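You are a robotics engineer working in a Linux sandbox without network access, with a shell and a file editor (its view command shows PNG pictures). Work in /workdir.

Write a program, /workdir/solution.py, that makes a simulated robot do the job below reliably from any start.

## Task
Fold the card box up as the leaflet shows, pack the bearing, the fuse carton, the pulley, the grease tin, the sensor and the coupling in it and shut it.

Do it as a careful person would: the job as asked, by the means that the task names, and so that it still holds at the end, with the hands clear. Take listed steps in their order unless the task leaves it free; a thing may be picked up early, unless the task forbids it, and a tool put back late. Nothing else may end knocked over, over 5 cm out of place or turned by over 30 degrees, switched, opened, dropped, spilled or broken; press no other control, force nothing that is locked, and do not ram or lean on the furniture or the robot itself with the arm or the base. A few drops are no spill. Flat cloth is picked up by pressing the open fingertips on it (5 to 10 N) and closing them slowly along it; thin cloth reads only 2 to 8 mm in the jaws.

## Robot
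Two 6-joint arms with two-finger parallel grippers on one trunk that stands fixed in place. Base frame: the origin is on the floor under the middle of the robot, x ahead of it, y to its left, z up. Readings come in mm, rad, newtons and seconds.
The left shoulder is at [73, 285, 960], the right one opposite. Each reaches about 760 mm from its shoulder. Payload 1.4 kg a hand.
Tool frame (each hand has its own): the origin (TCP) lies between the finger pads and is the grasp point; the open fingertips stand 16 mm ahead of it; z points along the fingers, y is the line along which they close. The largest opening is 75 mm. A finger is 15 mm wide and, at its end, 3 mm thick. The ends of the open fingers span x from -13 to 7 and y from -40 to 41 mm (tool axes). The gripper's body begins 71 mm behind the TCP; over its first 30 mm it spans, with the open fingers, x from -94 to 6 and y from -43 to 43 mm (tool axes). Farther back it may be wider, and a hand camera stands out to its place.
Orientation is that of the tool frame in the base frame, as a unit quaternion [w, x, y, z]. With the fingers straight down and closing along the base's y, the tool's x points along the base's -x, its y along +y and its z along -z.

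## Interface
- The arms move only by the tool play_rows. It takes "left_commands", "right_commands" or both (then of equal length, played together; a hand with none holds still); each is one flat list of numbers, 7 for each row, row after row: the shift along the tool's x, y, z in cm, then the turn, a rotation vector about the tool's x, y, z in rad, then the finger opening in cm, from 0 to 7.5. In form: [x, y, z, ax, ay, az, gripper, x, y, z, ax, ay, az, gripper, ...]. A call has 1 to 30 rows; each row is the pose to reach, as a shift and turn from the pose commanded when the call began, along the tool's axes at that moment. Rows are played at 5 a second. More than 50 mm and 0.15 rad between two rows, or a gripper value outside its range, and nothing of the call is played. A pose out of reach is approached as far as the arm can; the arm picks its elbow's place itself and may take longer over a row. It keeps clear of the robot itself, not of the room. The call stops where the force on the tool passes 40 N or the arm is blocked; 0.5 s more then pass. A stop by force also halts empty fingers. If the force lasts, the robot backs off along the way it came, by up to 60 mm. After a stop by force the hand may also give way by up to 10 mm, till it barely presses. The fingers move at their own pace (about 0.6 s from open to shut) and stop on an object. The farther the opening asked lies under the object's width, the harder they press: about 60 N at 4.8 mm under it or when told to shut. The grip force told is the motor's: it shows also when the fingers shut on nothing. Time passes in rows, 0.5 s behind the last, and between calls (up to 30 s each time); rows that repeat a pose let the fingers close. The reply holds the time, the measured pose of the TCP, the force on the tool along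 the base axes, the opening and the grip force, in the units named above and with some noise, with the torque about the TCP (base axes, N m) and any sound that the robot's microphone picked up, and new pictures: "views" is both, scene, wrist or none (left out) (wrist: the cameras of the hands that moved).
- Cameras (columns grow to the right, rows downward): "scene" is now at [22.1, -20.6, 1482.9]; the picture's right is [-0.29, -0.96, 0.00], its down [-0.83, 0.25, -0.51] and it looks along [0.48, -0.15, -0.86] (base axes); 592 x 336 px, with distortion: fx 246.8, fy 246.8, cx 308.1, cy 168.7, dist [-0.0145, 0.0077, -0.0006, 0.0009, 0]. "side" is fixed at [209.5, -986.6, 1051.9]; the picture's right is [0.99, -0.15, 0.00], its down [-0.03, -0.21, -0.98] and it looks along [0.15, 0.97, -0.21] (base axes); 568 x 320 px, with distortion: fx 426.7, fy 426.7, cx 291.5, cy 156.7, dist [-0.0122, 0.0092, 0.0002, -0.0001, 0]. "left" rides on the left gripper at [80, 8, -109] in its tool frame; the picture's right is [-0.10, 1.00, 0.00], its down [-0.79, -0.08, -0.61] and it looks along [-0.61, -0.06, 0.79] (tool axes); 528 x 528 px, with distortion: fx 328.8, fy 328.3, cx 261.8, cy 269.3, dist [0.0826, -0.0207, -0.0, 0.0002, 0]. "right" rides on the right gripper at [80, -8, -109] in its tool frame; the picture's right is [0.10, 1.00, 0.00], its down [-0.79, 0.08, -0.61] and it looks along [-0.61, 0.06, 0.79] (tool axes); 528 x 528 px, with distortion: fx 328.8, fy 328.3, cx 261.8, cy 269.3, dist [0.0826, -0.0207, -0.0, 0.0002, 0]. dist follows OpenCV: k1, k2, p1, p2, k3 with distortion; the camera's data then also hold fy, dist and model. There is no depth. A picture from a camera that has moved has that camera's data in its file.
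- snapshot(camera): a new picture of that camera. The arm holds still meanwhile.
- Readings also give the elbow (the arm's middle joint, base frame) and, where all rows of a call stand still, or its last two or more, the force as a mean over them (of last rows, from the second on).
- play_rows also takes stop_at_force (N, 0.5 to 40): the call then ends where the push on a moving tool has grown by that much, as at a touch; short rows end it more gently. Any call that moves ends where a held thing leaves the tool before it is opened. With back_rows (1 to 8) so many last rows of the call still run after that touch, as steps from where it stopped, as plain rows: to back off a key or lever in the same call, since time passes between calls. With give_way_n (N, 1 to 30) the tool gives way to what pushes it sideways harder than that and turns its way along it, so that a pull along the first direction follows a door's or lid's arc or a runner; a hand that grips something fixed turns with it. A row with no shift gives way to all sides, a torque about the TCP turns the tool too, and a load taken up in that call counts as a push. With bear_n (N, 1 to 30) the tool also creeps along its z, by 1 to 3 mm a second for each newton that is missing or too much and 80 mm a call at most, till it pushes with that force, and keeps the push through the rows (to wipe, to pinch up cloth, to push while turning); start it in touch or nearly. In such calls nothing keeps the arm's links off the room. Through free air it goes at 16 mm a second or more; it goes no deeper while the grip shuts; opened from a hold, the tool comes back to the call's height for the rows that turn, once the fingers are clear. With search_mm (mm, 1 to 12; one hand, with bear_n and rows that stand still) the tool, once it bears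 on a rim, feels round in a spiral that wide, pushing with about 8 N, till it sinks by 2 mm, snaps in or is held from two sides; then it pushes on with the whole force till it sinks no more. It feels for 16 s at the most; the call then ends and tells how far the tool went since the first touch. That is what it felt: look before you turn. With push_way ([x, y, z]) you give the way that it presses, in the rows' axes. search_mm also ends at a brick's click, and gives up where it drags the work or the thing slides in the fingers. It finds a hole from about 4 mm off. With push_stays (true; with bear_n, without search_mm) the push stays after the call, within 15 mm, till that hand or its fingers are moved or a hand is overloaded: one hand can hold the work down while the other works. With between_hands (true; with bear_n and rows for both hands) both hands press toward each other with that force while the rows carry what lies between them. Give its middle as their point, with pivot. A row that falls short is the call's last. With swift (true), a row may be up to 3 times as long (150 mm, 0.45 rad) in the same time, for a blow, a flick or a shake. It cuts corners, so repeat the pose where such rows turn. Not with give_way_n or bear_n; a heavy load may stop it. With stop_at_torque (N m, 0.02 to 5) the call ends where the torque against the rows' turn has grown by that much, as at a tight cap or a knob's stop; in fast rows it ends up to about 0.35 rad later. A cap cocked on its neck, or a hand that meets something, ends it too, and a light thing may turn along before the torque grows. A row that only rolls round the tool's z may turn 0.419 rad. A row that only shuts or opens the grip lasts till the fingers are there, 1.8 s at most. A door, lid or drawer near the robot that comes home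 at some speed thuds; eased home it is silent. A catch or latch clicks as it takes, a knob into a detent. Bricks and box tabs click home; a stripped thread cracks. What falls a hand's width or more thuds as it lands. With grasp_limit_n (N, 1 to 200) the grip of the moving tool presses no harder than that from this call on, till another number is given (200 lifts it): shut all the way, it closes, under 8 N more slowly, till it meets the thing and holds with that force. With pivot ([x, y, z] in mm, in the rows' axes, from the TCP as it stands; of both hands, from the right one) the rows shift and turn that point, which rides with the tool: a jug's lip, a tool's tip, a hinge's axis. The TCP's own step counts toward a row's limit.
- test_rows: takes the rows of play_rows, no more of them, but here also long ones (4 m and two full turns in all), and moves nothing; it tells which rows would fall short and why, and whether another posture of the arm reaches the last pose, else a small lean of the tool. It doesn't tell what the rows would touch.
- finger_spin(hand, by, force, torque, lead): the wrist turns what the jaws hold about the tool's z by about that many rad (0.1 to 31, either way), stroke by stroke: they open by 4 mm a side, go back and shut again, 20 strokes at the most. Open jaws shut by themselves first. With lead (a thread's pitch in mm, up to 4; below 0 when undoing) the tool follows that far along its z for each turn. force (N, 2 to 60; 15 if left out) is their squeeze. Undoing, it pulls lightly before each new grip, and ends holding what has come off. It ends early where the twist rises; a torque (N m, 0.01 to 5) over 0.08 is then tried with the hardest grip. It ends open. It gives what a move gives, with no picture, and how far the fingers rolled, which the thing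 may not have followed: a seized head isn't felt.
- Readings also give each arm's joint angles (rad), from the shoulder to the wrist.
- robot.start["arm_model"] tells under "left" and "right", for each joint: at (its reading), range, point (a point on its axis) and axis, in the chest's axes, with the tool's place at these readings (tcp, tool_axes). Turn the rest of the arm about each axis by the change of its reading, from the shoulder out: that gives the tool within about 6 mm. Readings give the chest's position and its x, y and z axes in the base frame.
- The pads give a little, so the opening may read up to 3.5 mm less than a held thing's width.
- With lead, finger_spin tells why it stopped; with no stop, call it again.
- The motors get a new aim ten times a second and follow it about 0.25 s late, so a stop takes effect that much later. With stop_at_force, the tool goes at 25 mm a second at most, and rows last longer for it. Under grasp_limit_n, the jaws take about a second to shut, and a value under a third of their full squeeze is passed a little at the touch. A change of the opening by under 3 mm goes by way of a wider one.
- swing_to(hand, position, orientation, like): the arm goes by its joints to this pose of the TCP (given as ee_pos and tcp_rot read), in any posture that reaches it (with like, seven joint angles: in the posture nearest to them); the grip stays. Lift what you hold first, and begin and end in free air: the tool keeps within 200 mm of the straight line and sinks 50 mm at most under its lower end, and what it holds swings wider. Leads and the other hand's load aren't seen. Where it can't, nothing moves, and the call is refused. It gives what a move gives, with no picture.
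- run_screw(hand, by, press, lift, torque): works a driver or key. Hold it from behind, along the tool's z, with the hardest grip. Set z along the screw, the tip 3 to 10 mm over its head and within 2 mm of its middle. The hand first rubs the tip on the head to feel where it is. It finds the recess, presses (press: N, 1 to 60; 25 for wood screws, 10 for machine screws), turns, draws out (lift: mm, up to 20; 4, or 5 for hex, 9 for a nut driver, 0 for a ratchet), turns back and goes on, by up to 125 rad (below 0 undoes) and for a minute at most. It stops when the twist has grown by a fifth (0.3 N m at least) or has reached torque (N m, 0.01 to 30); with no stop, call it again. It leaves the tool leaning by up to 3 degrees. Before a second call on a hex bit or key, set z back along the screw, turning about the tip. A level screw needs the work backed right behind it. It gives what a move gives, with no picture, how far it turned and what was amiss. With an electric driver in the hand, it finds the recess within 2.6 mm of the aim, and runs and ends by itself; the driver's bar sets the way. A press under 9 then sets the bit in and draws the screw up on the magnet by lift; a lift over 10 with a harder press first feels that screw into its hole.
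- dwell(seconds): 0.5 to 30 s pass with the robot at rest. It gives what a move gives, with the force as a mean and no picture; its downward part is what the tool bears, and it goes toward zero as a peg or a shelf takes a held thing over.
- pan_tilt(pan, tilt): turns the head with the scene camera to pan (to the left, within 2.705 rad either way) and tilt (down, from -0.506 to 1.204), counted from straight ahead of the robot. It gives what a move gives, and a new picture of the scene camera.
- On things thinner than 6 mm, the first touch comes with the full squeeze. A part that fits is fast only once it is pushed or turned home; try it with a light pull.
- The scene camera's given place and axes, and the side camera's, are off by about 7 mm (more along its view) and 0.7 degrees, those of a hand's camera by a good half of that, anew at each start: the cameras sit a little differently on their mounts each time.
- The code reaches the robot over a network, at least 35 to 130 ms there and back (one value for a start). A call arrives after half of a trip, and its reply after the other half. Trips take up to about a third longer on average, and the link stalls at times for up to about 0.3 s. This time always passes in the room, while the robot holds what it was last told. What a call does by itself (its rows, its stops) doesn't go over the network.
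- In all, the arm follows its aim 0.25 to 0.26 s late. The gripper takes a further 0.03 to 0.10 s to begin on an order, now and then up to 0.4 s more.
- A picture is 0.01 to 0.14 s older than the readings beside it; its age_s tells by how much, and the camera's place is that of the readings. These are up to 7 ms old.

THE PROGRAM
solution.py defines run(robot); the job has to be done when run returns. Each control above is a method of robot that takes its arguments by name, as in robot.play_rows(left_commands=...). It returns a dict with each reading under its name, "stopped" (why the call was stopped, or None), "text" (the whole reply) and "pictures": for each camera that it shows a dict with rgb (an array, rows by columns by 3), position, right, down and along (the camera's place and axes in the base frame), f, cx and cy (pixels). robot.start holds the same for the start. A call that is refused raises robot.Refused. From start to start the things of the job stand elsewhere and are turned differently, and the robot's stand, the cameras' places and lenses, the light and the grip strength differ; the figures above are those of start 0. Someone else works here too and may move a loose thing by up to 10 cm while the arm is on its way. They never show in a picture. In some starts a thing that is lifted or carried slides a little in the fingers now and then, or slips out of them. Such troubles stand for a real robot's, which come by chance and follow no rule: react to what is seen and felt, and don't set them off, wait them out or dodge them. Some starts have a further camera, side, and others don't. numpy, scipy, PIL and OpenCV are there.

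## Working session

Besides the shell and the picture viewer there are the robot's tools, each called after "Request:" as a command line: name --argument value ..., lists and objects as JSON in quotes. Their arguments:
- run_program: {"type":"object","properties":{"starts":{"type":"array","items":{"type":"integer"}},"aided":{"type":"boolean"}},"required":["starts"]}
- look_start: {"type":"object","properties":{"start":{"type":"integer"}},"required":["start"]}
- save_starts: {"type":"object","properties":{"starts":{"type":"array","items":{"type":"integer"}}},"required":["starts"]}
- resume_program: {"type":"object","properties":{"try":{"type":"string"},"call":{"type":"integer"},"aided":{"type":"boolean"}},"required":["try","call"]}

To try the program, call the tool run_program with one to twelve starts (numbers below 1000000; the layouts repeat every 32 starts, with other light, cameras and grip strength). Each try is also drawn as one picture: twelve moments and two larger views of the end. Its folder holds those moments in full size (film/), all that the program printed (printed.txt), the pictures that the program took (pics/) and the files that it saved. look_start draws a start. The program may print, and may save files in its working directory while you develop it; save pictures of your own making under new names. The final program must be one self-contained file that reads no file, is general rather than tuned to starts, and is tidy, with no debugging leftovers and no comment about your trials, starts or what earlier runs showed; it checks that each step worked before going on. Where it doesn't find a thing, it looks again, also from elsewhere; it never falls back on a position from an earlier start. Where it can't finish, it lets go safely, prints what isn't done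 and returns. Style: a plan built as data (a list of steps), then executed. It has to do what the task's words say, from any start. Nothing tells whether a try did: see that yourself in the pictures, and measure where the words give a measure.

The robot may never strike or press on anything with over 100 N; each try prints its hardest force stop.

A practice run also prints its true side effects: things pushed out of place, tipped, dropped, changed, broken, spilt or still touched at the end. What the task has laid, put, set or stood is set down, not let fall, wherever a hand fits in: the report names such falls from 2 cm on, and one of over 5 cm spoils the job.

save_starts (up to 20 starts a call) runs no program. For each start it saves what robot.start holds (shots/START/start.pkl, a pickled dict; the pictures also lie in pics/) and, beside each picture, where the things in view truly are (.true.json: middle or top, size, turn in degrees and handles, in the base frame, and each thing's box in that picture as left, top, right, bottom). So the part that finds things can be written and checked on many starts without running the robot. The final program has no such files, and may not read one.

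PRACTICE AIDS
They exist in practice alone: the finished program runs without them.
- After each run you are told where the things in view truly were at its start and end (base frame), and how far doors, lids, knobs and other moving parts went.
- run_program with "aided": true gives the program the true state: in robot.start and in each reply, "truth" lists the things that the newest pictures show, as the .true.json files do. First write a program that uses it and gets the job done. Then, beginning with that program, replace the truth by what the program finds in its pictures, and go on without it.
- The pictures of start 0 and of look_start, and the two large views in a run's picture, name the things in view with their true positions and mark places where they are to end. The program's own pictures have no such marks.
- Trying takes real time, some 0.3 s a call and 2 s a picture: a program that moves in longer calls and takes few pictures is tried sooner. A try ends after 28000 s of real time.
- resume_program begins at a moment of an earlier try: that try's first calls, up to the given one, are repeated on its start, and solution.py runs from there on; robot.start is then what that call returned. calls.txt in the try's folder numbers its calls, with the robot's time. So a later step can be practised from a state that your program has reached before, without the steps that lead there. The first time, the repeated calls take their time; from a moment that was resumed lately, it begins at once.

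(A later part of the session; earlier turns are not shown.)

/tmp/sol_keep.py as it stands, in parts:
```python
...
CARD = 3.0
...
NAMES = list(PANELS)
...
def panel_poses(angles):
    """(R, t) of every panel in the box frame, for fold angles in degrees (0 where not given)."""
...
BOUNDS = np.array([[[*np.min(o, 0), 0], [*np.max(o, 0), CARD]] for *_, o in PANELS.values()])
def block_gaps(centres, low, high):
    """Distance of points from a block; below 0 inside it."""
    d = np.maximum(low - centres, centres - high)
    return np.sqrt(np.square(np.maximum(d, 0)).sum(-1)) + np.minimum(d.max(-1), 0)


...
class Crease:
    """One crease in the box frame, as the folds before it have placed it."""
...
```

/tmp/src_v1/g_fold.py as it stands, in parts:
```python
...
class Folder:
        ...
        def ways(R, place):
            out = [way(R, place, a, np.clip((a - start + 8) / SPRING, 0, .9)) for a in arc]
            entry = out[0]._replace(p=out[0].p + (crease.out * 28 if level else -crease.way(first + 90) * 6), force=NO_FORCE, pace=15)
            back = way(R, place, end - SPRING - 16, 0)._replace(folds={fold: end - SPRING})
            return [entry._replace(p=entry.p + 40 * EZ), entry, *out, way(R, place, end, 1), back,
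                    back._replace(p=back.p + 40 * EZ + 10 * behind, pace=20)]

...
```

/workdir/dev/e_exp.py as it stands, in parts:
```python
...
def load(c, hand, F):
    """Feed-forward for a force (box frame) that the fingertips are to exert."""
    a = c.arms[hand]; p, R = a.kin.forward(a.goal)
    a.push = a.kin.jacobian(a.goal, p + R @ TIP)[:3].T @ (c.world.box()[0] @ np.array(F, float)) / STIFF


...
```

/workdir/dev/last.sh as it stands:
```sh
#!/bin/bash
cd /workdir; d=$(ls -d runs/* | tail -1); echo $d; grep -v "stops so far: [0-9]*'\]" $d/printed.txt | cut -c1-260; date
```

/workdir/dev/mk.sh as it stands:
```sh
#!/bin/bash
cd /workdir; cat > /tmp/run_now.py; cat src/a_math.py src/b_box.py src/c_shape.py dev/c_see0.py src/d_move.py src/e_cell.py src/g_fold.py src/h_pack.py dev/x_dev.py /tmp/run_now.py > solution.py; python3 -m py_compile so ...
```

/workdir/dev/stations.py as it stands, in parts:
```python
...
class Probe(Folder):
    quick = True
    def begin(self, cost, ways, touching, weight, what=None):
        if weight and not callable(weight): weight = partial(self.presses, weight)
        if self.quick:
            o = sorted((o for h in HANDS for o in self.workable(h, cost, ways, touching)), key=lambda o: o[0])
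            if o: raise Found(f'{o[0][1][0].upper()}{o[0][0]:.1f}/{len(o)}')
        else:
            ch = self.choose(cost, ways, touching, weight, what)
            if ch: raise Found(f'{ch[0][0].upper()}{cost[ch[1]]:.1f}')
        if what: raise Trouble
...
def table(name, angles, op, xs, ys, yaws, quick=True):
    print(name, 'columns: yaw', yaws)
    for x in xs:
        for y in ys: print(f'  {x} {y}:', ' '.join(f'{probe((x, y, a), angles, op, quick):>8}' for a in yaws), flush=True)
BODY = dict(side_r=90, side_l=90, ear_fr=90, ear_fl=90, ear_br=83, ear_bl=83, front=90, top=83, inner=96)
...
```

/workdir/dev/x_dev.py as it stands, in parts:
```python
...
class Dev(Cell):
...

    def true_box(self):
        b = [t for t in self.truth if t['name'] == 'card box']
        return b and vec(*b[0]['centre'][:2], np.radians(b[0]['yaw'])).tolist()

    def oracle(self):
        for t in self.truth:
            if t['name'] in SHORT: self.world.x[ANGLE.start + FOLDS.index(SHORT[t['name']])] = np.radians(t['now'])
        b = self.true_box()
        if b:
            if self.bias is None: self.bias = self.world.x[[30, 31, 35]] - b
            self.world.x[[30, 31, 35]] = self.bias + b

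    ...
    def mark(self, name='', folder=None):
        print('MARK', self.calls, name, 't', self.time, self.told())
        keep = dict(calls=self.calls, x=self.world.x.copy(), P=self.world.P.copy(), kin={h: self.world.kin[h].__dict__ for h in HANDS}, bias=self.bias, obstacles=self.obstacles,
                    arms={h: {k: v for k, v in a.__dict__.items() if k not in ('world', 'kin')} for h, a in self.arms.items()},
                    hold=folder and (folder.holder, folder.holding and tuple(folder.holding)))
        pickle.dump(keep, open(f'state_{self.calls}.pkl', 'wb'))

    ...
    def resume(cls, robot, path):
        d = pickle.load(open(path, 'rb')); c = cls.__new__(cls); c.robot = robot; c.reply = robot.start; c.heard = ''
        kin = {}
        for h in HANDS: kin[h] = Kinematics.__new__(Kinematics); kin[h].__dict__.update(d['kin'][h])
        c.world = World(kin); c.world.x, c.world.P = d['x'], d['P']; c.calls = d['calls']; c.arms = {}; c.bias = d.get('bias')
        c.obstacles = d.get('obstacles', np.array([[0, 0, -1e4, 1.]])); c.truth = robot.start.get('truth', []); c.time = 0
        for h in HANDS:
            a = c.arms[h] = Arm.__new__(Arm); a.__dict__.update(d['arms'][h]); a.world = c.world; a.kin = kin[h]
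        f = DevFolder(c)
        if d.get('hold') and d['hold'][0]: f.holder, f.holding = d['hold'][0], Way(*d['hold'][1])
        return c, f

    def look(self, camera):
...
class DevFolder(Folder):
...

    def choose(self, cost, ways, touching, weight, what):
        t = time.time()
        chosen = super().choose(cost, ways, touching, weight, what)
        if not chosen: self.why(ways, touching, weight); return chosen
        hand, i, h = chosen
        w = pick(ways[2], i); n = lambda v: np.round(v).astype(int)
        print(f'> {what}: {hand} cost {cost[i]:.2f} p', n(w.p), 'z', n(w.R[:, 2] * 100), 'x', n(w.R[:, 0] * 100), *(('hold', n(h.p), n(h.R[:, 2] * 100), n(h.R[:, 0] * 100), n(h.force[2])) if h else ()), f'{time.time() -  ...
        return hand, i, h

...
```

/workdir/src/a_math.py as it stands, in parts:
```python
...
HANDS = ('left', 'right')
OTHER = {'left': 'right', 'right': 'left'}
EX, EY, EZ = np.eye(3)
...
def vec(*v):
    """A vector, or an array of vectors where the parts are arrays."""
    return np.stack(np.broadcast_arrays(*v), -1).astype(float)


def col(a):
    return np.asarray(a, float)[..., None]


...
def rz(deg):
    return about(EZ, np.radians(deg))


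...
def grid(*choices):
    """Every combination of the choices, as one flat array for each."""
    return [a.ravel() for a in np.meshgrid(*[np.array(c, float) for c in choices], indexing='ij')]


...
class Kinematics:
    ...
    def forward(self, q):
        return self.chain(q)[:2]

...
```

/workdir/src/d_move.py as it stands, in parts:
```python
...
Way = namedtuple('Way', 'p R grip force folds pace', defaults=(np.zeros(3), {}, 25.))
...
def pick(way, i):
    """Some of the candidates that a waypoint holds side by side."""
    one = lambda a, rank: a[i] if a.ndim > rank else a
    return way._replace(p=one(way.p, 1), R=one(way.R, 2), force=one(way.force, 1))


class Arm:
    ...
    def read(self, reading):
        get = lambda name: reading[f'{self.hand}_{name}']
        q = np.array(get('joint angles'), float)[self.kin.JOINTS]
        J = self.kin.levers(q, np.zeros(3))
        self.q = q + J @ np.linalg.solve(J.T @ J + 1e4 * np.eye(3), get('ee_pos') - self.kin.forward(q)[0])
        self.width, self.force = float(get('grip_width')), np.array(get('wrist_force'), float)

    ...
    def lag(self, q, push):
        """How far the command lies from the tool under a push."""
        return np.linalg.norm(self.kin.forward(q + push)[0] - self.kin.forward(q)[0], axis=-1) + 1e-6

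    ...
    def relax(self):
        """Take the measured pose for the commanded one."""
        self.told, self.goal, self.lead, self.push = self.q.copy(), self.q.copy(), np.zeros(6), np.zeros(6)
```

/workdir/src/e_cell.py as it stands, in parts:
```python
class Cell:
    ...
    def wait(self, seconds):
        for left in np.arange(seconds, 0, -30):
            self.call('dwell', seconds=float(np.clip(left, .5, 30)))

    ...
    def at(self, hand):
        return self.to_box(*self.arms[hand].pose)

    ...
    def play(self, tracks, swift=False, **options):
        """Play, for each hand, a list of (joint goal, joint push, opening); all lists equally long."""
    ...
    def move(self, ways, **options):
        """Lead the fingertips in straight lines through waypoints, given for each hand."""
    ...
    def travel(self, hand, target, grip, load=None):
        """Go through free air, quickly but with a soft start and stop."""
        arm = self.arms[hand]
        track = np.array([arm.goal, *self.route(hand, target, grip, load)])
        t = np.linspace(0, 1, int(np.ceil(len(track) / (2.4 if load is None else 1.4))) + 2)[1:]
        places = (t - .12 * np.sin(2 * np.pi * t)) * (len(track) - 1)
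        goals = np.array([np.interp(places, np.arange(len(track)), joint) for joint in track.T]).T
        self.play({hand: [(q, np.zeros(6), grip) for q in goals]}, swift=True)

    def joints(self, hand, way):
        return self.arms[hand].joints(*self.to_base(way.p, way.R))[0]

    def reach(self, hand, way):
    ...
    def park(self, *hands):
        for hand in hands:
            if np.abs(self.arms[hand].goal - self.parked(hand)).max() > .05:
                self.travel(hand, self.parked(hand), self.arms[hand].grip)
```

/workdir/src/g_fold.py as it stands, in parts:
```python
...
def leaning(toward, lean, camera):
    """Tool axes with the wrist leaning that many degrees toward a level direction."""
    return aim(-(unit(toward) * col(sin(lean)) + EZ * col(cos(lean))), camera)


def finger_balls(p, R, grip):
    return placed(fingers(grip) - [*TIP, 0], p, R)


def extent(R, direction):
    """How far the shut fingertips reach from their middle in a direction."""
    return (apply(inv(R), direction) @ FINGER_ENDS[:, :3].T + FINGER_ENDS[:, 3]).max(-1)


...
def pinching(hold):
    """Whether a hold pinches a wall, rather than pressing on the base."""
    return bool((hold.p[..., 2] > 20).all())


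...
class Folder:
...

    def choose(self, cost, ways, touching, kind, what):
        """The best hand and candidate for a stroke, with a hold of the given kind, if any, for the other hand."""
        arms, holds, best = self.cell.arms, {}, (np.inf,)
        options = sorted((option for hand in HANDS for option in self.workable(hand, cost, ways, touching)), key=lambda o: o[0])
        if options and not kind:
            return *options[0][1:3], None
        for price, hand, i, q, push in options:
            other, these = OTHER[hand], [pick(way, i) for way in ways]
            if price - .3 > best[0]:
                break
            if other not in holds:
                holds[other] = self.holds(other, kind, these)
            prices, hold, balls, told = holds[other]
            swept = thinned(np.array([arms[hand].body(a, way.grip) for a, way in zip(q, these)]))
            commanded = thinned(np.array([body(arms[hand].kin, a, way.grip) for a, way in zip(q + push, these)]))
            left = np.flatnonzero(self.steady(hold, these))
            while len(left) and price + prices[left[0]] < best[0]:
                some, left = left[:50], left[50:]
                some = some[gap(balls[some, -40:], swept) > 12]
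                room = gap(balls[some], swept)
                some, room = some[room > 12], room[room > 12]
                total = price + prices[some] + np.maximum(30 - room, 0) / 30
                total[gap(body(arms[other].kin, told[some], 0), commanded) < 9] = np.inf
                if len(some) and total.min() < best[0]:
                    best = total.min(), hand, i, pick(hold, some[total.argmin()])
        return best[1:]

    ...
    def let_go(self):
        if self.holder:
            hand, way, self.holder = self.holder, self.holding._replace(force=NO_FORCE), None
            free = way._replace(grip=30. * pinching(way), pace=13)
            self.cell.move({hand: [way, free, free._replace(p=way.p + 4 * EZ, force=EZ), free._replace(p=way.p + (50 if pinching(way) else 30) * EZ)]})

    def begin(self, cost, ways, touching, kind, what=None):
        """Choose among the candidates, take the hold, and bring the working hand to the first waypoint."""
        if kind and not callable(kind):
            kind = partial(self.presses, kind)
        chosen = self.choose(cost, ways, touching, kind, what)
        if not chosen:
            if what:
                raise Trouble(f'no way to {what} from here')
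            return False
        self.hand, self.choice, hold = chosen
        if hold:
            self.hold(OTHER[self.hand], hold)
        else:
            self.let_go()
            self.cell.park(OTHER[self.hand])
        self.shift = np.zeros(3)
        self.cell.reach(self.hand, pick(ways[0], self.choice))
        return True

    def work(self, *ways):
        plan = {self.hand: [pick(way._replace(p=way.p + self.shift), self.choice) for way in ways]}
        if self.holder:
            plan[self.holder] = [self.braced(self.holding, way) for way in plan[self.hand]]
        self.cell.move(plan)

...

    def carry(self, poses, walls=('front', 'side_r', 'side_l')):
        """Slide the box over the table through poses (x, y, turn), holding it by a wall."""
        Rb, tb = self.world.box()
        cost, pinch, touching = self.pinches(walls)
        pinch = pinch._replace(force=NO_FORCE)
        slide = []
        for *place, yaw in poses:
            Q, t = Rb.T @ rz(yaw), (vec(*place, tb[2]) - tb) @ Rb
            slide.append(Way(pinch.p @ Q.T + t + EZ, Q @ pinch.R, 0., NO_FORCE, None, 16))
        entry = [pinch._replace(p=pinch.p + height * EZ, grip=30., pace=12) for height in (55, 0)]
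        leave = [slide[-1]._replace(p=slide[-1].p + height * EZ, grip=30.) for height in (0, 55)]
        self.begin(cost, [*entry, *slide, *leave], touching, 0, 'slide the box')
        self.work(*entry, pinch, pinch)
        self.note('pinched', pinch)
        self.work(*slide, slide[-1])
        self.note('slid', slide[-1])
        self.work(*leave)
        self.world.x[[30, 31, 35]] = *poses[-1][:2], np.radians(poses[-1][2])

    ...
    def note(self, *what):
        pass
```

```bash
cd /workdir; python3 - <<'EOF'
s = open('src/g_fold.py').read()
s = s.replace('''    def choose(self, cost, ways, touching, kind, what):''', '''    def choose(self, cost, ways, touching, kind, what, held):''')
s = s.replace("other, these = OTHER[hand], [pick(way, i) for way in ways]", "other, these = OTHER[hand], [pick(way, i) for way in ways[:held]]")
s = s.replace("def begin(self, cost, ways, touching, kind, what=None):", "def begin(self, cost, ways, touching, kind, what=None, held=None):")
s = s.replace("chosen = self.choose(cost, ways, touching, kind, what)", "chosen = self.choose(cost, ways, touching, kind, what, held)")
s = s.replace('''    def carry(self, poses,''', '''    def shut(self):
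        """Push the lid over from behind with the shut fingers, and press it home."""
        angles = self.world.angles()
        lean, swing, roll = grid((0, 12, 24), range(-90, 91, 45), range(0, 360, 45))
        R, steps = leaning(rz(swing) @ EY, lean, rz(roll) @ EY), np.arange(70., -1, -2)

        def way(back, lid, radius, force, off=0., pace=12.):
            folds = {'back': back, 'lid': lid}
            crease, (Q, t) = Crease('lid', folds), panel_poses(folds)['lid']
            ahead = crease.way(lid + 90)
            p = crease.at(lid, radius, 0) - ahead * col(CARD / 2 + off + extent(R, ahead))
            balls = finger_balls(p + col(col(steps)) * EY, R, 0)
            free = (block_gaps((balls[..., :3] - t) @ Q, *BOUNDS[NAMES.index('lid')]) - balls[..., 3]).min(-1) > -.5
            return Way(p + col(steps[np.cumprod(free, 0).sum(0) - 1]) * EY, R, 0., force * ahead, folds, pace)

        start, bent = angles['back'], angles['lid']
        first = way(start, bent, 95, 0)
        entry = [first._replace(p=first.p + vec(0, 22, height), pace=15) for height in (60, 0)]
        rise = [way(start + t * (90 - start), bent + t * 10, 95 + t * 15, 1.5 * t) for t in np.linspace(0, 1, 5)]
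        over = [way(90, lid, 110 + lid / 6, 1.8) for lid in (22, 34, 46, 56)]
        down = [way(90, lid, 110 + lid / 5, force, 0, 6) for lid, force in ((66, 2), (76, 2), (84, 3), (90, 6))]
        leave = [way(90, 90, 128, 0), way(90, 90, 128, 0, 20, 6), way(90, 90, 128, 0, 70)]
        self.begin(abs(lean - 12) / 40 + abs(swing) / 200 + .2 * (roll % 180 != 90), [*entry, *rise, *over, *down, *leave], ['lid', 'tuck'],
                   partial(self.pinches, ['side_r', 'side_l']), 'shut the lid', 11)
        self.work(*entry)
        for w in [*rise, *over]:
            self.work(w)
            self.note('over', w)
        hand = self.holder
        self.let_go()
        for w in down:
            self.work(w)
            self.note('down', w)
        self.cell.wait(12)
        self.note('pressed', down[-1])
        for w in leave:
            self.work(w)
            self.note('leave', w)

    def carry(self, poses,''')
open('src/g_fold.py', 'w').write(s)
s = open('dev/x_dev.py').read()
s = s.replace("def choose(self, cost, ways, touching, weight, what):", "def choose(self, cost, ways, touching, weight, what, held):").replace("super().choose(cost, ways, touching, weight, what)", "super().choose(cost, ways, touching, weight, what, held)")
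open('dev/x_dev.py', 'w').write(s)
s = open('dev/stations.py').read()
s = s.replace("weight, what=None):", "weight, what=None, held=None):").replace("weight, what)", "weight, what, held)")
open('dev/stations.py', 'w').write(s)
EOF
cat > /tmp/r.py <<'EOF'
def run(robot):
    c, f = Dev.resume(robot, '/workdir/runs/049_start30/state_343.pkl'); c.mute = ('ear_fr', 'ear_fl', 'side_l', 'side_r', 'front', 'top', 'inner')
    f.shut(); c.park(*HANDS); c.look('scene'); c.oracle(); c.mark('shut', f); c.wait(30); c.look('scene'); c.mark('later', f)
EOF
dev/mk.sh < /tmp/r.py && timeout 500 python3 -u dev/fake.py 30 2>&1 | cut -c1-250 | grep -v '^ [0-9]'
cat > /tmp/s.py <<'EOF'
exec(open('/workdir/dev/stations.py').read())
up = dict(BODY, back=37, wing_r=93, wing_l=93, tuck=104)
table('shut', up, lambda f: f.shut(), (340, 400, 460), (100, 160), (-90, -60, -30, -10, 10, 30, 60, 90, 150, 180), False)
EOF
time python3 /tmp/s.py
```

```text
left {'ik0': 52, 'ik2': 2, 'ik3': 5, 'ik5': 1, 'ik10': 1, 'ik11': 6, 'ik14': 2, 'ik17': 1, '1:tuck:body': 1, '2:wing_r:finger': 1} ok 48 holds 0
right {'ik0': 120} ok 0 holds False
Traceback (most recent call last):
  File "/workdir/dev/fake.py", line 46, in <module>
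    t = time.time(); G['run'](Fake()); print('cpu', time.time() - t)
                     ~~~~~~~~^^^^^^^^
  File "/workdir/solution.py", line 1609, in run
    f.shut(); c.park(*HANDS); c.look('scene'); c.oracle(); c.mark('shut', f); c.wait(30); c.look('scene'); c.mark('later', f)
    ~~~~~~^^
  File "/workdir/solution.py", line 1352, in shut
    self.begin(abs(lean - 12) / 40 + abs(swing) / 200 + .2 * (roll % 180 != 90), [*entry, *rise, *over, *down, *leave], ['lid', 'tuck'],
    ~~~~~~~~~~^^^^^^^^^^^^^^^^^^^^^^^^^^^^^^^^^^^^^^^^^^^^^^^^^^^^^^^^^^^^^^^^^^^^^^^^^^^^^^^^^^^^^^^^^^^^^^^^^^^^^^^^^^^^^^^^^^^^^^^^^^
  File "/workdir/solution.py", line 991, in begin
    raise Trouble(f'no way to {what} from here')
<run_path>.Trouble: no way to shut the lid from here
shut columns: yaw (-90, -60, -30, -10, 10, 30, 60, 90, 150, 180)
  340 100:        -        -        -        -     L0.2     L0.0        -        -     R0.0     R0.2
  340 160:        -        -        -        -        -     L0.0        -        -        -     R0.5
  400 100:        -        -        -        -     L0.2     L0.0     L0.4        -     R0.3     R0.5
  400 160:        -        -        -        -        -     L0.0        -        -        -     R0.7
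  460 100:        -        -        -        -     L0.0     L0.0        -        -     R0.5     R0.7
  460 160:        -        -        -        -        -     L0.0        -        -        -        -
real	1m0.672s
user	0m57.192s
sys	0m3.659s
```

```bash
cd /workdir; cat > /tmp/r.py <<'EOF'
def glide(c, goal, n=4):
    a = vec(*c.world.x[[30, 31]], np.degrees(c.world.x[35]))
    return [a + t * (vec(*goal) - a) for t in np.linspace(0, 1, n + 1)[1:]]

def run(robot):
    c, f = Dev.resume(robot, '/workdir/runs/049_start30/state_343.pkl'); c.mute = ('ear_fr', 'ear_fl', 'side_l', 'side_r', 'front', 'top', 'inner')
    f.carry(glide(c, (420, 100, 22), 4)); c.park(*HANDS); c.look('scene'); c.oracle(); c.mark('dragged', f)
    f.shut(); c.park(*HANDS); c.look('scene'); c.oracle(); c.mark('shut', f); c.wait(30); c.look('scene'); c.mark('later', f)
EOF
dev/mk.sh < /tmp/r.py && timeout 500 python3 -u dev/fake.py 30 2>&1 | cut -c1-250 | grep -v '^ [0-9]'
```

```text
> slide the box: left cost 0.00 p [ 16 -70  32] z [   0    1 -100] x [-99 -14   0] 0.1s
MARK 349 dragged t 13.2 {}
> shut the lid: left cost 0.00 p [  0 236  82] z [  0 -21 -98] x [-100    0    0] hold [-92 -45  31] [  1  47 -88] [-1 88 47] -5 0.8s
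MARK 374 shut t 53.2 {}
MARK 376 later t 53.2 {}
cpu 2.6201980113983154
```

Request:
resume_program --try "049_start30" --call 343 --aided true

```text
start 30: the program ran to its end; ended at 1241 s after 33 calls; force stops 0; side effects: coupling was let fall 2 cm into its place; picture: runs/050_start30/film.png
truly, at the start (base frame, mm): card box middle [422.0, 59.0, 741.0], turned -92.0 degrees; bearing middle [550.0, -186.0, 752.0], turned 177.0 degrees; card box inside top [424.0, 59.0, 743.0], turned -92.0 degrees; fuse carton middle [461.0, -174.0, 753.0], turned 168.0 degrees; pulley middle [539.0, -265.0, 754.0], turned 172.0 degrees; grease tin middle [450.0, -253.0, 753.0], turned -176.0 degrees; sensor middle [524.0, -344.0, 753.0], turned 175.0 degrees; coupling middle [439.0, -332.0, 755.0], turned 172.0 degrees; card box inner wall middle [265.0, 65.0, 741.0], turned to 0.0 degrees (shut 90.0, open 0.0); card box wall top middle [293.0, 64.0, 741.0], turned to -0.0 degrees (shut 90.0, open 0.0); card box front wall middle [321.0, 63.0, 741.0], turned to -0.0 degrees (shut 90.0, open 0.0); card box right front ear middle [316.0, -53.0, 741.0], turned to -0.0 degrees (shut 90.0, open 0.0); card box right side middle [418.0, -57.0, 741.0], turned to 0.0 degrees (shut 90.0, open 0.0); card box left front ear middle [323.0, 179.0, 741.0], turned to -0.0 degrees (shut 90.0, open 0.0); spares tray middle [495.0, -259.0, 746.0], turned 172.0 degrees; card box left side middle [426.0, 176.0, 741.0], turned to 0.0 degrees (shut 90.0, open 0.0)
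truly, at the end (base frame, mm): card box middle [448.0, 109.0, 741.0], turned 6.0 degrees; bearing middle [551.0, -186.0, 752.0], turned 177.0 degrees; card box inside top [448.0, 111.0, 743.0], turned 6.0 degrees; fuse carton middle [387.0, 78.0, 752.0], turned -173.0 degrees; pulley middle [444.0, 161.0, 753.0], turned -98.0 degrees; grease tin middle [451.0, -254.0, 753.0], turned -176.0 degrees; sensor middle [525.0, -340.0, 753.0], turned 175.0 degrees; coupling middle [428.0, 86.0, 754.0], turned -71.0 degrees; card box left lid wing middle [354.0, 184.0, 851.0], turned to 93.9 degrees (shut 90.0, open 0.0); card box lid flap middle [440.0, 187.0, 914.0], turned to 102.9 degrees (shut 90.0, open 0.0); card box lid middle [437.0, 212.0, 849.0], turned to 46.6 degrees (shut 90.0, open 0.0); card box left back ear middle [376.0, 177.0, 766.0], turned to 85.9 degrees (shut 90.0, open 0.0); spares tray middle [495.0, -259.0, 746.0], turned 172.0 degrees; card box back wall middle [438.0, 202.0, 760.0], turned to 48.0 degrees (shut 90.0, open 0.0); card box right lid wing middle [525.0, 203.0, 851.0], turned to 91.6 degrees (shut 90.0, open 0.0); card box right back ear middle [504.0, 191.0, 766.0], turned to 86.0 degrees (shut 90.0, open 0.0)
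truly, parts that move: card box inner wall turns from 90 (shut) to 0 (open) degrees: 0 at the start, 0 to 99.2 on the way, 98.1 at the end; card box wall top turns from 90 (shut) to 0 (open) degrees: -0 at the start, -0 to 82.1 on the way, 80.9 at the end; card box front wall turns from 90 (shut) to 0 (open) degrees: -0 at the start, -0 to 89.6 on the way, 89.5 at the end; card box right front ear turns from 90 (shut) to 0 (open) degrees: -0 at the start, -0 to -0 on the way, -0 at the end; card box right side turns from 90 (shut) to 0 (open) degrees: 0 at the start, 0 to 89.1 on the way, 89.1 at the end; card box left front ear turns from 90 (shut) to 0 (open) degrees: -0 at the start, -0 to -0 on the way, -0 at the end; card box left side turns from 90 (shut) to 0 (open) degrees: 0 at the start, 0 to 89.1 on the way, 88.9 at the end; card box lid flap turns from 90 (shut) to 0 (open) degrees: 103.6 at the start, 102.9 to 104.2 on the way, 102.9 at the end
9] err [ 2.2  1.3 -3.5] felt [-0.4 -1.2 -0.3] w 0.0 {ear_bl: 89, lid: 5, tuck: 103, wing_l: 95, wing_r: 92} box [429, 117, 741] 24 0
 358 over left at [  1.6  65.2 155.6] err [ 1.6  2.3 -4.4] felt [-0.4 -1.9 -1.4] w 0.0 {ear_bl: 90, lid: 7, tuck: 103, wing_l: 95, wing_r: 92} box [429, 117, 741] 24 0
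 359 over left at [  1.   42.9 151.7] err [ 1.   5.9 -5.7] felt [-0.6 -1.7  0.6] w 0.0 {ear_bl: 90, lid: 19, tuck: 103, wing_l: 95, wing_r: 92} box [429, 117, 742] 24 0
 360 over left at [  1.6  18.3 141.6] err [ 1.6  4.  -6.6] felt [-0.5 -1.1  1.1] w 0.0 {ear_bl: 90, lid: 32, tuck: 103, wing_l: 95, wing_r: 92} box [430, 117, 742] 24 0
 361 over left at [  1.4  -0.  127.7] err [ 1.4  6.4 -6.5] felt [-0.5 -1.7 -1. ] w 0.0 {ear_bl: 90, lid: 44, tuck: 103, wing_l: 95, wing_r: 92} box [430, 116, 741] 23 0
 362 over left at [  1.3 -15.1 109.9] err [ 1.3  6.1 -9.4] felt [-0.4 -1.4 -0.5] w 0.0 {back: 90, lid: 57, tuck: 103, wing_l: 95, wing_r: 92} box [430, 116, 741] 23 0
 364 down left at [  8.2 -28.3 100.8] err [ 8.2  7.  -1.7] felt [-1.3 -2.  -2.9] w 0.0 {back: 90, lid: 62, tuck: 104, wing_l: 95, wing_r: 92} box [443, 112, 741] 15 0
 365 down left at [ 11.2 -35.1  91.8] err [11.2  9.5  9.3] felt [-1.5 -3.6 -7.6] w 0.0 {lid: 68, tuck: 103, wing_l: 94, wing_r: 92} box [446, 112, 743] 13 1
 366 down left at [  6.6 -41.3  66.7] err [6.6 8.1 1.1] felt [-1.2 -1.8 -4.5] w 0.0 {lid: 82, tuck: 103, wing_l: 94, wing_r: 92} box [448, 110, 741] 6 0
 367 down left at [  6.7 -41.2  64.8] err [ 6.7 10.3 12.3] felt [ -0.9  -3.2 -11.5] w 0.0 {lid: 82, tuck: 103, wing_l: 94, wing_r: 92} box [448, 110, 741] 6 0
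 368 pressed left at [  6.7 -41.5  64.6] err [ 6.7 10.  12.1] felt [ -0.9  -3.2 -11.6] w 0.0 {lid: 82, tuck: 103, wing_l: 94, wing_r: 92} box [448, 110, 741] 6 0
 369 leave left at [  7.  -41.8  65.7] err [ 7.   9.7 13.2] felt [-0.9 -3.3 -6.1] w 0.0 {lid: 82, tuck: 103, wing_l: 94, wing_r: 92} box [448, 110, 741] 6 0
 370 leave left at [  5.5 -42.8  69.6] err [ 5.5  8.7 -3. ] felt [-1.1 -0.9 -0.2] w 0.0 {lid: 80, tuck: 103, wing_l: 94, wing_r: 92} box [448, 110, 741] 6 0
 371 leave left at [  4.1 -42.6 111.3] err [  4.1   8.9 -11.3] felt [-0.7 -0.2  2.1] w 0.0 {lid: 72, tuck: 103, wing_l: 94, wing_r: 92} box [448, 109, 741] 6 0
MARK 374 shut t 1210.0 {back: 48, ear_bl: 86, ear_br: 86, lid: 47, tuck: 103, wing_l: 94, wing_r: 92} box [448, 109, 741] 6 0
MARK 376 later t 1240.7 {back: 48, ear_bl: 86, ear_br: 86, lid: 47, tuck: 103, wing_l: 94, wing_r: 92} box [448, 109, 741] 6 0
```

View /workdir/runs/050_start30/film.png

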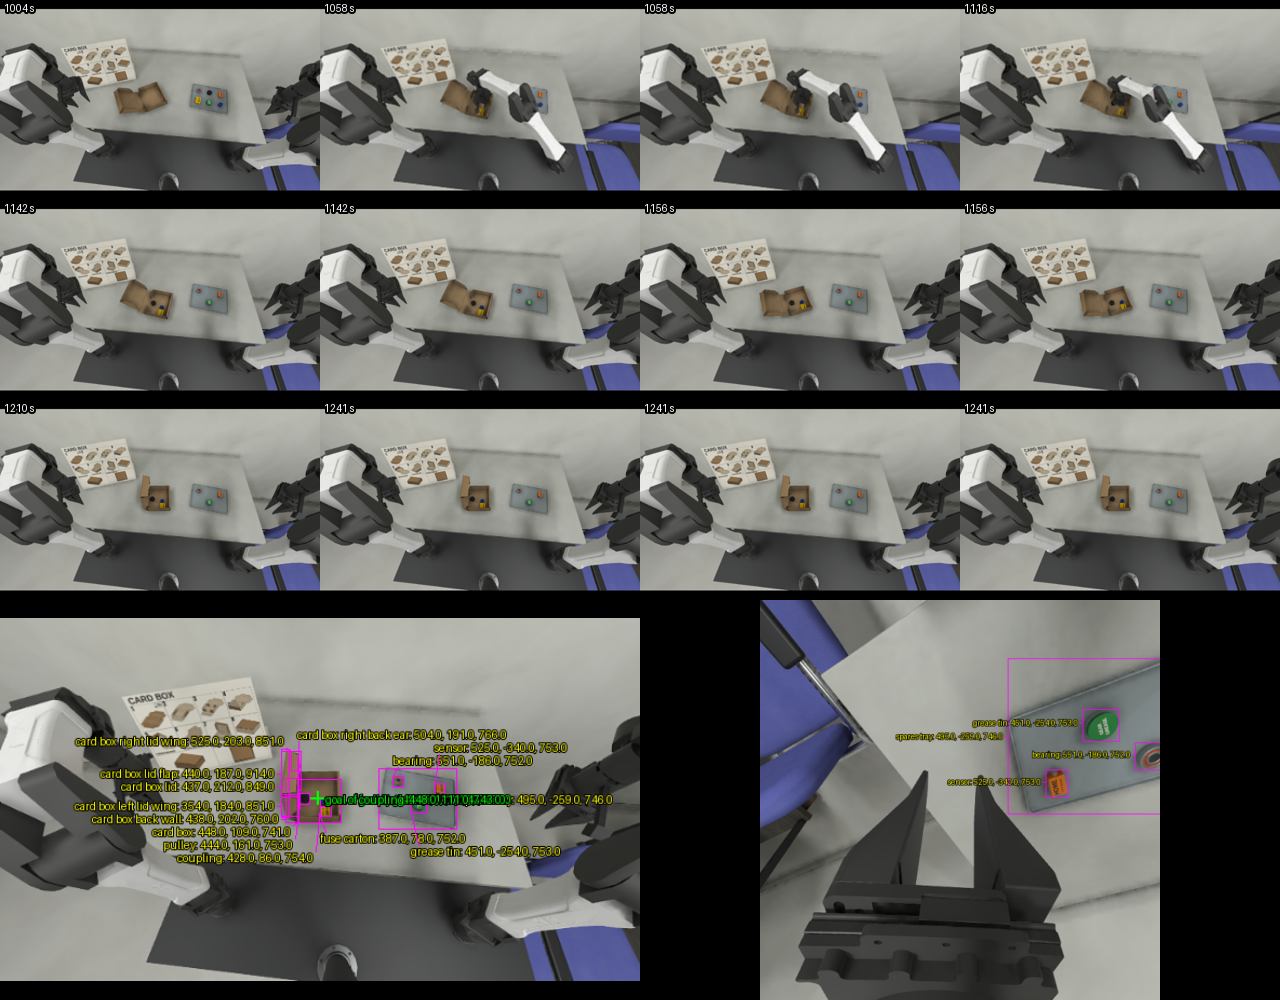

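```bash
cd /workdir; dev/last.sh | head -14 | cut -c1-220; ls runs/050_start30 runs/050_start30/film; tail -36 runs/050_start30/calls.txt | cut -c1-100
```

```text
runs/050_start30
> slide the box: left cost 0.00 p [ 16 -70  32] z [   0    1 -100] x [-99 -14   0] 0.1s
 345 pinched left at [ -0.6 -68.1  24.5] err [-0.6  5.3 -7. ] felt [-0.3 -0.3  3.5] w 8.6 {back: 36, ear_bl: 84, ear_br: 84} box [402, 108, 742] -8 0
 346 slid left at [ 64.7 -41.8  25. ] err [ 1.8  8.  -7.4] felt [-0.5 -0.1  2.4] w 8.6 {back: 36, ear_bl: 84, ear_br: 84} box [429, 118, 742] 24 0
MARK 349 dragged t 1155.8 {back: 36, ear_bl: 84, ear_br: 84, tuck: 103, wing_l: 95, wing_r: 92} box [429, 117, 741] 24 0
> shut the lid: left cost 0.00 p [  0 237  81] z [  0 -21 -98] x [-100    0    0] hold [-92 -45  31] [  1  47 -88] [-1 88 47] -5 0.9s
 354 over left at [  1.  243.   77.4] err [ 1.   6.3 -3.9] felt [-0.5 -1.6 -2.4] w 0.0 {ear_bl: 84, tuck: 103, wing_l: 95, wing_r: 92} box [429, 117, 741] 24 0
 355 over left at [  1.9 208.5 111.6] err [ 1.9  8.4 -1.2] felt [-0.5 -2.5 -3. ] w 0.0 {ear_bl: 86, tuck: 103, wing_l: 95, wing_r: 92} box [429, 117, 741] 24 0
 356 over left at [  2.6 165.3 133.1] err [ 2.6  6.4 -4.9] felt [-0.7 -1.8 -0.1] w 0.0 {ear_bl: 87, lid: 3, tuck: 103, wing_l: 95, wing_r: 92} box [429, 117, 741] 24 0
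 357 over left at [  2.2 110.3 150.9] err [ 2.2  1.3 -3.5] felt [-0.4 -1.2 -0.3] w 0.0 {ear_bl: 89, lid: 5, tuck: 103, wing_l: 95, wing_r: 92} box [429, 117, 741] 24 0
 358 over left at [  1.6  65.2 155.6] err [ 1.6  2.3 -4.4] felt [-0.4 -1.9 -1.4] w 0.0 {ear_bl: 90, lid: 7, tuck: 103, wing_l: 95, wing_r: 92} box [429, 117, 741] 24 0
 359 over left at [  1.   42.9 151.7] err [ 1.   5.9 -5.7] felt [-0.6 -1.7  0.6] w 0.0 {ear_bl: 90, lid: 19, tuck: 103, wing_l: 95, wing_r: 92} box [429, 117, 742] 24 0
 360 over left at [  1.6  18.3 141.6] err [ 1.6  4.  -6.6] felt [-0.5 -1.1  1.1] w 0.0 {ear_bl: 90, lid: 32, tuck: 103, wing_l: 95, wing_r: 92} box [430, 117, 742] 24 0
 361 over left at [  1.4  -0.  127.7] err [ 1.4  6.4 -6.5] felt [-0.5 -1.7 -1. ] w 0.0 {ear_bl: 90, lid: 44, tuck: 103, wing_l: 95, wing_r: 92} box [430, 116, 741] 23 0
runs/050_start30:
calls.txt
film
film.png
p349_scene.pkl
p349_scene.png
p374_scene.pkl
p374_scene.png
p376_scene.pkl
p376_scene.png
pics
printed.txt
solution.py
state_349.pkl
state_374.pkl
state_376.pkl

runs/050_start30/film:
00_1004s.png
01_1058s.png
02_1058s.png
03_1116s.png
04_1142s.png
05_1142s.png
06_1156s.png
07_1156s.png
08_1210s.png
09_1241s.png
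10_1241s.png
11_1241s.png
341 1137.5 s snapshot
342 1141.5 s play_rows
343 1141.6 s snapshot
344 1144.9 s play_rows
345 1148.1 s play_rows
346 1150.5 s play_rows
347 1152.6 s play_rows
348 1155.8 s play_rows
349 1155.9 s snapshot
350 1161.0 s play_rows
351 1164.2 s play_rows
352 1166.0 s play_rows
353 1167.8 s play_rows
354 1168.8 s play_rows
355 1170.3 s play_rows
356 1171.9 s play_rows
357 1173.5 s play_rows
358 1174.9 s play_rows
359 1176.0 s play_rows
360 1177.2 s play_rows
361 1178.4 s play_rows
362 1179.4 s play_rows
363 1182.0 s play_rows
364 1183.3 s play_rows
365 1184.7 s play_rows
366 1185.9 s play_rows
367 1187.1 s play_rows
368 1199.6 s dwell
369 1200.6 s play_rows
370 1202.0 s play_rows
371 1203.5 s play_rows
372 1206.5 s play_rows
373 1210.0 s play_rows
374 1210.0 s snapshot
375 1240.7 s dwell
376 1240.7 s snapshot
```

```bash
cd /workdir; python3 - <<'EOF'
import pickle, numpy as np, glob
np.set_printoptions(precision=1, suppress=True, linewidth=200)
for p in ['047_start30/state_221', '047_start30/state_228', '048_start30/state_240','048_start30/state_258', '048_start30/state_275', '048_start30/state_292', '049_start30/state_298', '049_start30/state_343', '050_start30/state_349', '050_start30/state_374']:
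    d = pickle.load(open(f'runs/{p}.pkl', 'rb'))
    print(p, *[(h, (a['told'] - a['q'] - a['lead']) * 1000, a['lead'] * 1000) for h, a in d['arms'].items()])
EOF
head -c 600 runs/050_start30/calls.txt; grep -n '!!' runs/049_start30/printed.txt runs/050_start30/printed.txt | head
```

```text
047_start30/state_221 ('left', array([ -2.7,   1.3,  -4.1,   2.9, -18.7,   0.5]), array([ -4., -13.,  -8.,   9.,   9.,  -9.])) ('right', array([  0.7, -10. ,  -2.5,   6.2,   0.9,   3.7]), array([ -4., -13.,  -8.,   9.,   9.,  -9.]))
047_start30/state_228 ('left', array([-0.7, -0.7, -0.2, -1.1, -3.7,  3.5]), array([ -4., -13.,   8.,   9.,  -9.,  -9.])) ('right', array([ 1.8, -6.9,  0.9,  7.5,  0.8,  3.7]), array([ -4., -13.,  -8.,   9.,   9.,  -9.]))
048_start30/state_240 ('left', array([-4.1, -5.5, -6.4,  2.5, -2.5, -3.5]), array([-4., 13., -8.,  9.,  9.,  9.])) ('right', array([-1.9, -1. , -1.2,  6.4,  2. , 19.9]), array([ -4., -13.,   8.,   9.,  -9.,  -9.]))
048_start30/state_258 ('left', array([  3.5,  -1.6,   1.8,  -3.3, -15.8,   8.6]), array([ -4., -13.,   8.,   9.,   9.,  -9.])) ('right', array([-2.3, -4.5,  4.4, -3.5, -2.8,  5.9]), array([ -4., -13.,  -8.,   9.,   9.,   9.]))
048_start30/state_275 ('left', array([-3.7,  5. , -2.2, -1.9, -0.7, -1.4]), array([ -4., -13.,  -8.,   9.,  -9.,  -9.])) ('right', array([-4.5,  1.9, -3.7,  3. , -6.6,  2.8]), array([ -4., -13.,   8.,   9.,   9.,  -9.]))
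048_start30/state_292 ('left', array([ 2.5, -5.2,  0.3, -2.3,  3.1,  3.6]), array([  4., -13.,  -8.,   9.,   9.,   9.])) ('right', array([-4.6, -9.1,  6.1,  0.7,  2.4, 12.8]), array([ -4., -13.,   8.,   9.,  -9.,  -9.]))
049_start30/state_298 ('left', array([ 5. , -3.4,  5.3, -2. , -4.2,  8.7]), array([ -4., -13.,   8.,   9.,  -9.,  -9.])) ('right', array([-4.3, -7.5,  3. ,  0.1,  2.3, 12.9]), array([ -4., -13.,   8.,   9.,  -9.,  -9.]))
049_start30/state_343 ('left', array([ 8.2,  3.8, -3.3, -3.9, -0.6, 10.5]), array([ -4., -13.,   8.,   9.,  -9.,  -9.])) ('right', array([-3. , -4.7,  4.4,  1.6, -1.3,  7.7]), array([ -4., -13.,   8.,   9.,  -9.,  -9.]))
050_start30/state_349 ('left', array([  8.5, -15.5,  12. ,  -2.2,  -8.8,  10.6]), array([ -4., -13.,   8.,   9.,  -9.,  -9.])) ('right', array([  2.2, -34.4, 101.4, -74.6,  16.6,   9.8]), array([ -4., -13.,   8.,   9.,  -9.,  -9.]))
050_start30/state_374 ('left', array([ 1.1, -2.2, -0.4,  7.1, -8.6,  3.5]), array([ -4., -13.,   8.,   9.,   9.,  -9.])) ('right', array([ -5.8, -36.9, 119. , -73.6,   9.6,   0.8]), array([ -4., -13.,  -8.,   9.,   9.,  -9.]))
1 4.9 s play_rows
2 6.0 s pan_tilt
3 6.1 s snapshot
4 11.5 s play_rows
5 11.6 s snapshot
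6 14.8 s play_rows
7 14.9 s snapshot
8 20.4 s play_rows
9 20.4 s snapshot
10 23.9 s play_rows
11 24.0 s snapshot
12 26.6 s play_rows
13 26.6 s snapshot
14 32.5 s play_rows
15 38.5 s play_rows
16 38.6 s snapshot
17 41.9 s play_rows
18 42.0 s snapshot
19 47.4 s play_rows
20 47.5 s snapshot
21 50.9 s play_rows
22 51.0 s snapshot
23 53.7 s play_rows
24 53.8 s snapshot
25 60.5 s play_rows
26 60.5 s snapshot
27 68.5 s play_rows
28 70.7 s play_rows
29 73.5 s play_rows
30 75.7 s play_rows
31 77.7 s play_rows
32 79
```

```bash
cd /workdir; python3 - <<'EOF'
s = open('src/g_fold.py').read()
s = s.replace('''            free = way._replace(grip=30. * pinching(way), pace=13)
            self.cell.move({hand: [way, free, free._replace(p=way.p + 4 * EZ, force=EZ), free._replace(p=way.p + (50 if pinching(way) else 30) * EZ)]})''',
'''            free, out = way._replace(grip=24. * pinching(way), pace=13), -55 * way.R[:, 2] if pinching(way) else 30 * EZ
            self.cell.move({hand: [way, free, free._replace(p=way.p + out / 8, force=EZ), free._replace(p=way.p + out)]})''')
open('src/g_fold.py', 'w').write(s)
s = open('src/e_cell.py').read()
s = s.replace('''        self.play({hand: [(q, np.zeros(6), grip) for q in goals]}, swift=True)
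''', '''        self.play({hand: [(q, np.zeros(6), grip) for q in goals]}, swift=True)
        if arm.lag(arm.q, arm.goal - arm.q) > 5:
            self.drifted(arm)
            arm.told = arm.q + arm.lead
''')
open('src/e_cell.py', 'w').write(s)
s = open('dev/x_dev.py').read()
s = s.replace('''    def true_box(self):''', '''    def drifted(self, a):
        print('   drift:', self.calls, a.hand, a.kin.forward(a.q)[0] - a.kin.forward(a.goal)[0])

    def true_box(self):''')
s = s.replace('''        f = DevFolder(c)
''', '''            if robot.start['time_s'] > 0:
                q = a.q.copy(); a.read(robot.start)
                if np.abs(q - a.q).max() > .004: print('REPLAY DIFFERS', h, (a.q - q) * 1000); a.relax()
        f = DevFolder(c)
''')
open('dev/x_dev.py', 'w').write(s)
EOF
cat > /tmp/r.py <<'EOF'
def run(robot):
    c, f = Dev.resume(robot, '/workdir/runs/048_start30/state_292.pkl'); c.mute = ('ear_fr', 'ear_fl', 'side_l', 'side_r', 'front', 'top', 'inner')
    f.shut(); c.park(*HANDS); c.look('scene'); c.oracle(); c.mark('shut', f); c.wait(30); c.look('scene'); c.mark('later', f)
EOF
dev/mk.sh < /tmp/r.py && timeout 500 python3 -u dev/fake.py 30 2>&1 | cut -c1-250 | grep -v '^ [0-9]'
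```

```text
> shut the lid: left cost 0.00 p [  0 237  81] z [  0 -21 -98] x [-100    0    0] hold [-92 -45  31] [  1  47 -88] [-1 88 47] -5 0.8s
MARK 317 shut t 40.1 {}
MARK 319 later t 40.1 {}
cpu 2.0987327098846436
```

Request:
resume_program --try "048_start30" --call 292 --aided true

```text
start 30: the program ran to its end; ended at 1089 s after 27 calls; force stops 0; side effects: none; picture: runs/051_start30/film.png
truly, at the start (base frame, mm): card box middle [422.0, 59.0, 741.0], turned -92.0 degrees; bearing middle [550.0, -186.0, 752.0], turned 177.0 degrees; card box inside top [424.0, 59.0, 743.0], turned -92.0 degrees; fuse carton middle [461.0, -174.0, 753.0], turned 168.0 degrees; pulley middle [539.0, -265.0, 754.0], turned 172.0 degrees; grease tin middle [450.0, -253.0, 753.0], turned -176.0 degrees; sensor middle [524.0, -344.0, 753.0], turned 175.0 degrees; coupling middle [439.0, -332.0, 755.0], turned 172.0 degrees; card box inner wall middle [265.0, 65.0, 741.0], turned to 0.0 degrees (shut 90.0, open 0.0); card box wall top middle [293.0, 64.0, 741.0], turned to -0.0 degrees (shut 90.0, open 0.0); card box front wall middle [321.0, 63.0, 741.0], turned to -0.0 degrees (shut 90.0, open 0.0); card box right front ear middle [316.0, -53.0, 741.0], turned to -0.0 degrees (shut 90.0, open 0.0); card box right side middle [418.0, -57.0, 741.0], turned to 0.0 degrees (shut 90.0, open 0.0); card box left front ear middle [323.0, 179.0, 741.0], turned to -0.0 degrees (shut 90.0, open 0.0); spares tray middle [495.0, -259.0, 746.0], turned 172.0 degrees; card box left side middle [426.0, 176.0, 741.0], turned to 0.0 degrees (shut 90.0, open 0.0)
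truly, at the end (base frame, mm): card box middle [473.0, 153.0, 741.0], turned 25.0 degrees; bearing middle [550.0, -186.0, 752.0], turned 177.0 degrees; card box inside top [472.0, 155.0, 743.0], turned 25.0 degrees; fuse carton middle [461.0, -174.0, 753.0], turned 168.0 degrees; pulley middle [539.0, -265.0, 754.0], turned 172.0 degrees; grease tin middle [450.0, -253.0, 753.0], turned -176.0 degrees; sensor middle [524.0, -344.0, 753.0], turned 175.0 degrees; coupling middle [439.0, -332.0, 755.0], turned 172.0 degrees; card box lid middle [437.0, 229.0, 848.0], turned to 56.6 degrees (shut 90.0, open 0.0); card box left lid wing middle [368.0, 176.0, 845.0], turned to 94.2 degrees (shut 90.0, open 0.0); card box lid flap middle [454.0, 194.0, 905.0], turned to 102.9 degrees (shut 90.0, open 0.0); card box back wall middle [434.0, 236.0, 761.0], turned to 51.8 degrees (shut 90.0, open 0.0); card box left back ear middle [384.0, 193.0, 765.0], turned to 88.3 degrees (shut 90.0, open 0.0); card box right lid wing middle [523.0, 250.0, 845.0], turned to 91.2 degrees (shut 90.0, open 0.0); spares tray middle [495.0, -259.0, 746.0], turned 172.0 degrees; card box right back ear middle [499.0, 248.0, 766.0], turned to 86.8 degrees (shut 90.0, open 0.0)
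truly, parts that move: card box inner wall turns from 90 (shut) to 0 (open) degrees: 0 at the start, 0 to 97 on the way, 96.8 at the end; card box wall top turns from 90 (shut) to 0 (open) degrees: -0 at the start, -0 to 82.3 on the way, 82.3 at the end; card box front wall turns from 90 (shut) to 0 (open) degrees: -0 at the start, -0 to -0 on the way, -0 at the end; card box right front ear turns from 90 (shut) to 0 (open) degrees: -0 at the start, -0 to -0 on the way, -0 at the end; card box right side turns from 90 (shut) to 0 (open) degrees: 0 at the start, 0 to 89.6 on the way, 89.6 at the end; card box left front ear turns from 90 (shut) to 0 (open) degrees: -0 at the start, -0 to -0 on the way, -0 at the end; card box left side turns from 90 (shut) to 0 (open) degrees: 0 at the start, 0 to 91.6 on the way, 91.4 at the end; card box lid flap turns from 90 (shut) to 0 (open) degrees: 103.6 at the start, 101.9 to 103.6 on the way, 102.9 at the end
] err [-0.6 -2.4 -0.3] felt [-0.  -0.3  0.7] w 0.0 {ear_bl: 89, lid: 5, tuck: 103, wing_l: 95, wing_r: 92} box [463, 167, 745] 30 2
 301 over left at [ -2.   60.9 158.5] err [-2.  -1.7 -1.3] felt [ 0.2 -0.7  0.9] w 0.0 {ear_bl: 90, lid: 9, tuck: 103, wing_l: 95, wing_r: 92} box [462, 167, 745] 30 2
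 302 over left at [ -1.8  39.2 154.2] err [-1.8  2.1 -3.2] felt [ 0.1 -1.4  0.5] w 0.0 {ear_bl: 90, lid: 20, tuck: 103, wing_l: 95, wing_r: 92} box [463, 167, 745] 30 2
 303 over left at [  0.1  13.8 146.8] err [ 0.1 -0.5 -1.5] felt [-0.  -1.1 -0.4] w 0.0 {ear_bl: 90, lid: 34, tuck: 103, wing_l: 95, wing_r: 92} box [463, 167, 745] 29 2
 304 over left at [  0.4  -5.8 130.6] err [ 0.4  0.6 -3.6] felt [-0.1 -0.8  0.2] w 0.0 {ear_bl: 90, lid: 46, tuck: 103, wing_l: 95, wing_r: 92} box [463, 167, 745] 29 2
 305 over left at [  0.8 -18.5 116. ] err [ 0.8  2.7 -3.3] felt [-0.2 -1.3 -1.5] w 0.0 {ear_bl: 90, lid: 56, tuck: 103, wing_l: 95, wing_r: 92} box [463, 167, 744] 29 2
 307 down left at [  1.5 -36.2 101.3] err [ 1.5 -0.9 -1.2] felt [-0.2 -0.7 -1.6] w 0.0 {back: 90, lid: 63, tuck: 103, wing_l: 95, wing_r: 92} box [469, 157, 741] 29 0
 308 down left at [  2.4 -44.1  86.3] err [2.4 0.5 3.8] felt [-0.2 -1.2 -3.5] w 0.0 {lid: 71, tuck: 102, wing_l: 94, wing_r: 92} box [471, 156, 741] 28 0
 309 down left at [  1.2 -46.2  59.8] err [ 1.2  3.2 -5.8] felt [-0.4 -0.4 -2.2] w 0.0 {lid: 86, tuck: 102, wing_l: 94, wing_r: 92} box [471, 159, 741] 25 0
 310 down left at [  0.2 -44.7  45.4] err [ 0.2  6.8 -7.2] felt [-0.4 -0.3 -4.1] w 0.0 {lid: 93, tuck: 104, wing_l: 94, wing_r: 92} box [469, 159, 741] 25 0
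 311 pressed left at [  0.1 -44.9  45.4] err [ 0.1  6.6 -7.2] felt [-0.3 -0.2 -4.1] w 0.0 {lid: 93, tuck: 104, wing_l: 94, wing_r: 91} box [469, 159, 741] 25 0
 312 leave left at [ -0.3 -45.6  46.6] err [-0.3  5.9 -5.9] felt [-0.2 -0.3  1.4] w 0.0 {lid: 93, tuck: 104, wing_l: 94, wing_r: 91} box [469, 159, 741] 25 0
 313 leave left at [  0.5 -46.6  68.1] err [ 0.5  4.9 -4.5] felt [-0.2 -0.   1.6] w 0.0 {lid: 85, tuck: 103, wing_l: 94, wing_r: 91} box [470, 158, 741] 25 0
 314 leave left at [  1.6 -47.1 118. ] err [ 1.6  4.4 -4.5] felt [-0.2 -0.2  1.3] w 0.0 {lid: 66, tuck: 103, wing_l: 94, wing_r: 91} box [472, 152, 741] 25 0
MARK 317 shut t 1057.9 {back: 52, ear_bl: 88, ear_br: 87, lid: 57, tuck: 103, wing_l: 94, wing_r: 91} box [473, 153, 741] 25 0
MARK 319 later t 1088.6 {back: 52, ear_bl: 88, ear_br: 87, lid: 57, tuck: 103, wing_l: 94, wing_r: 91} box [473, 153, 741] 25 0
```

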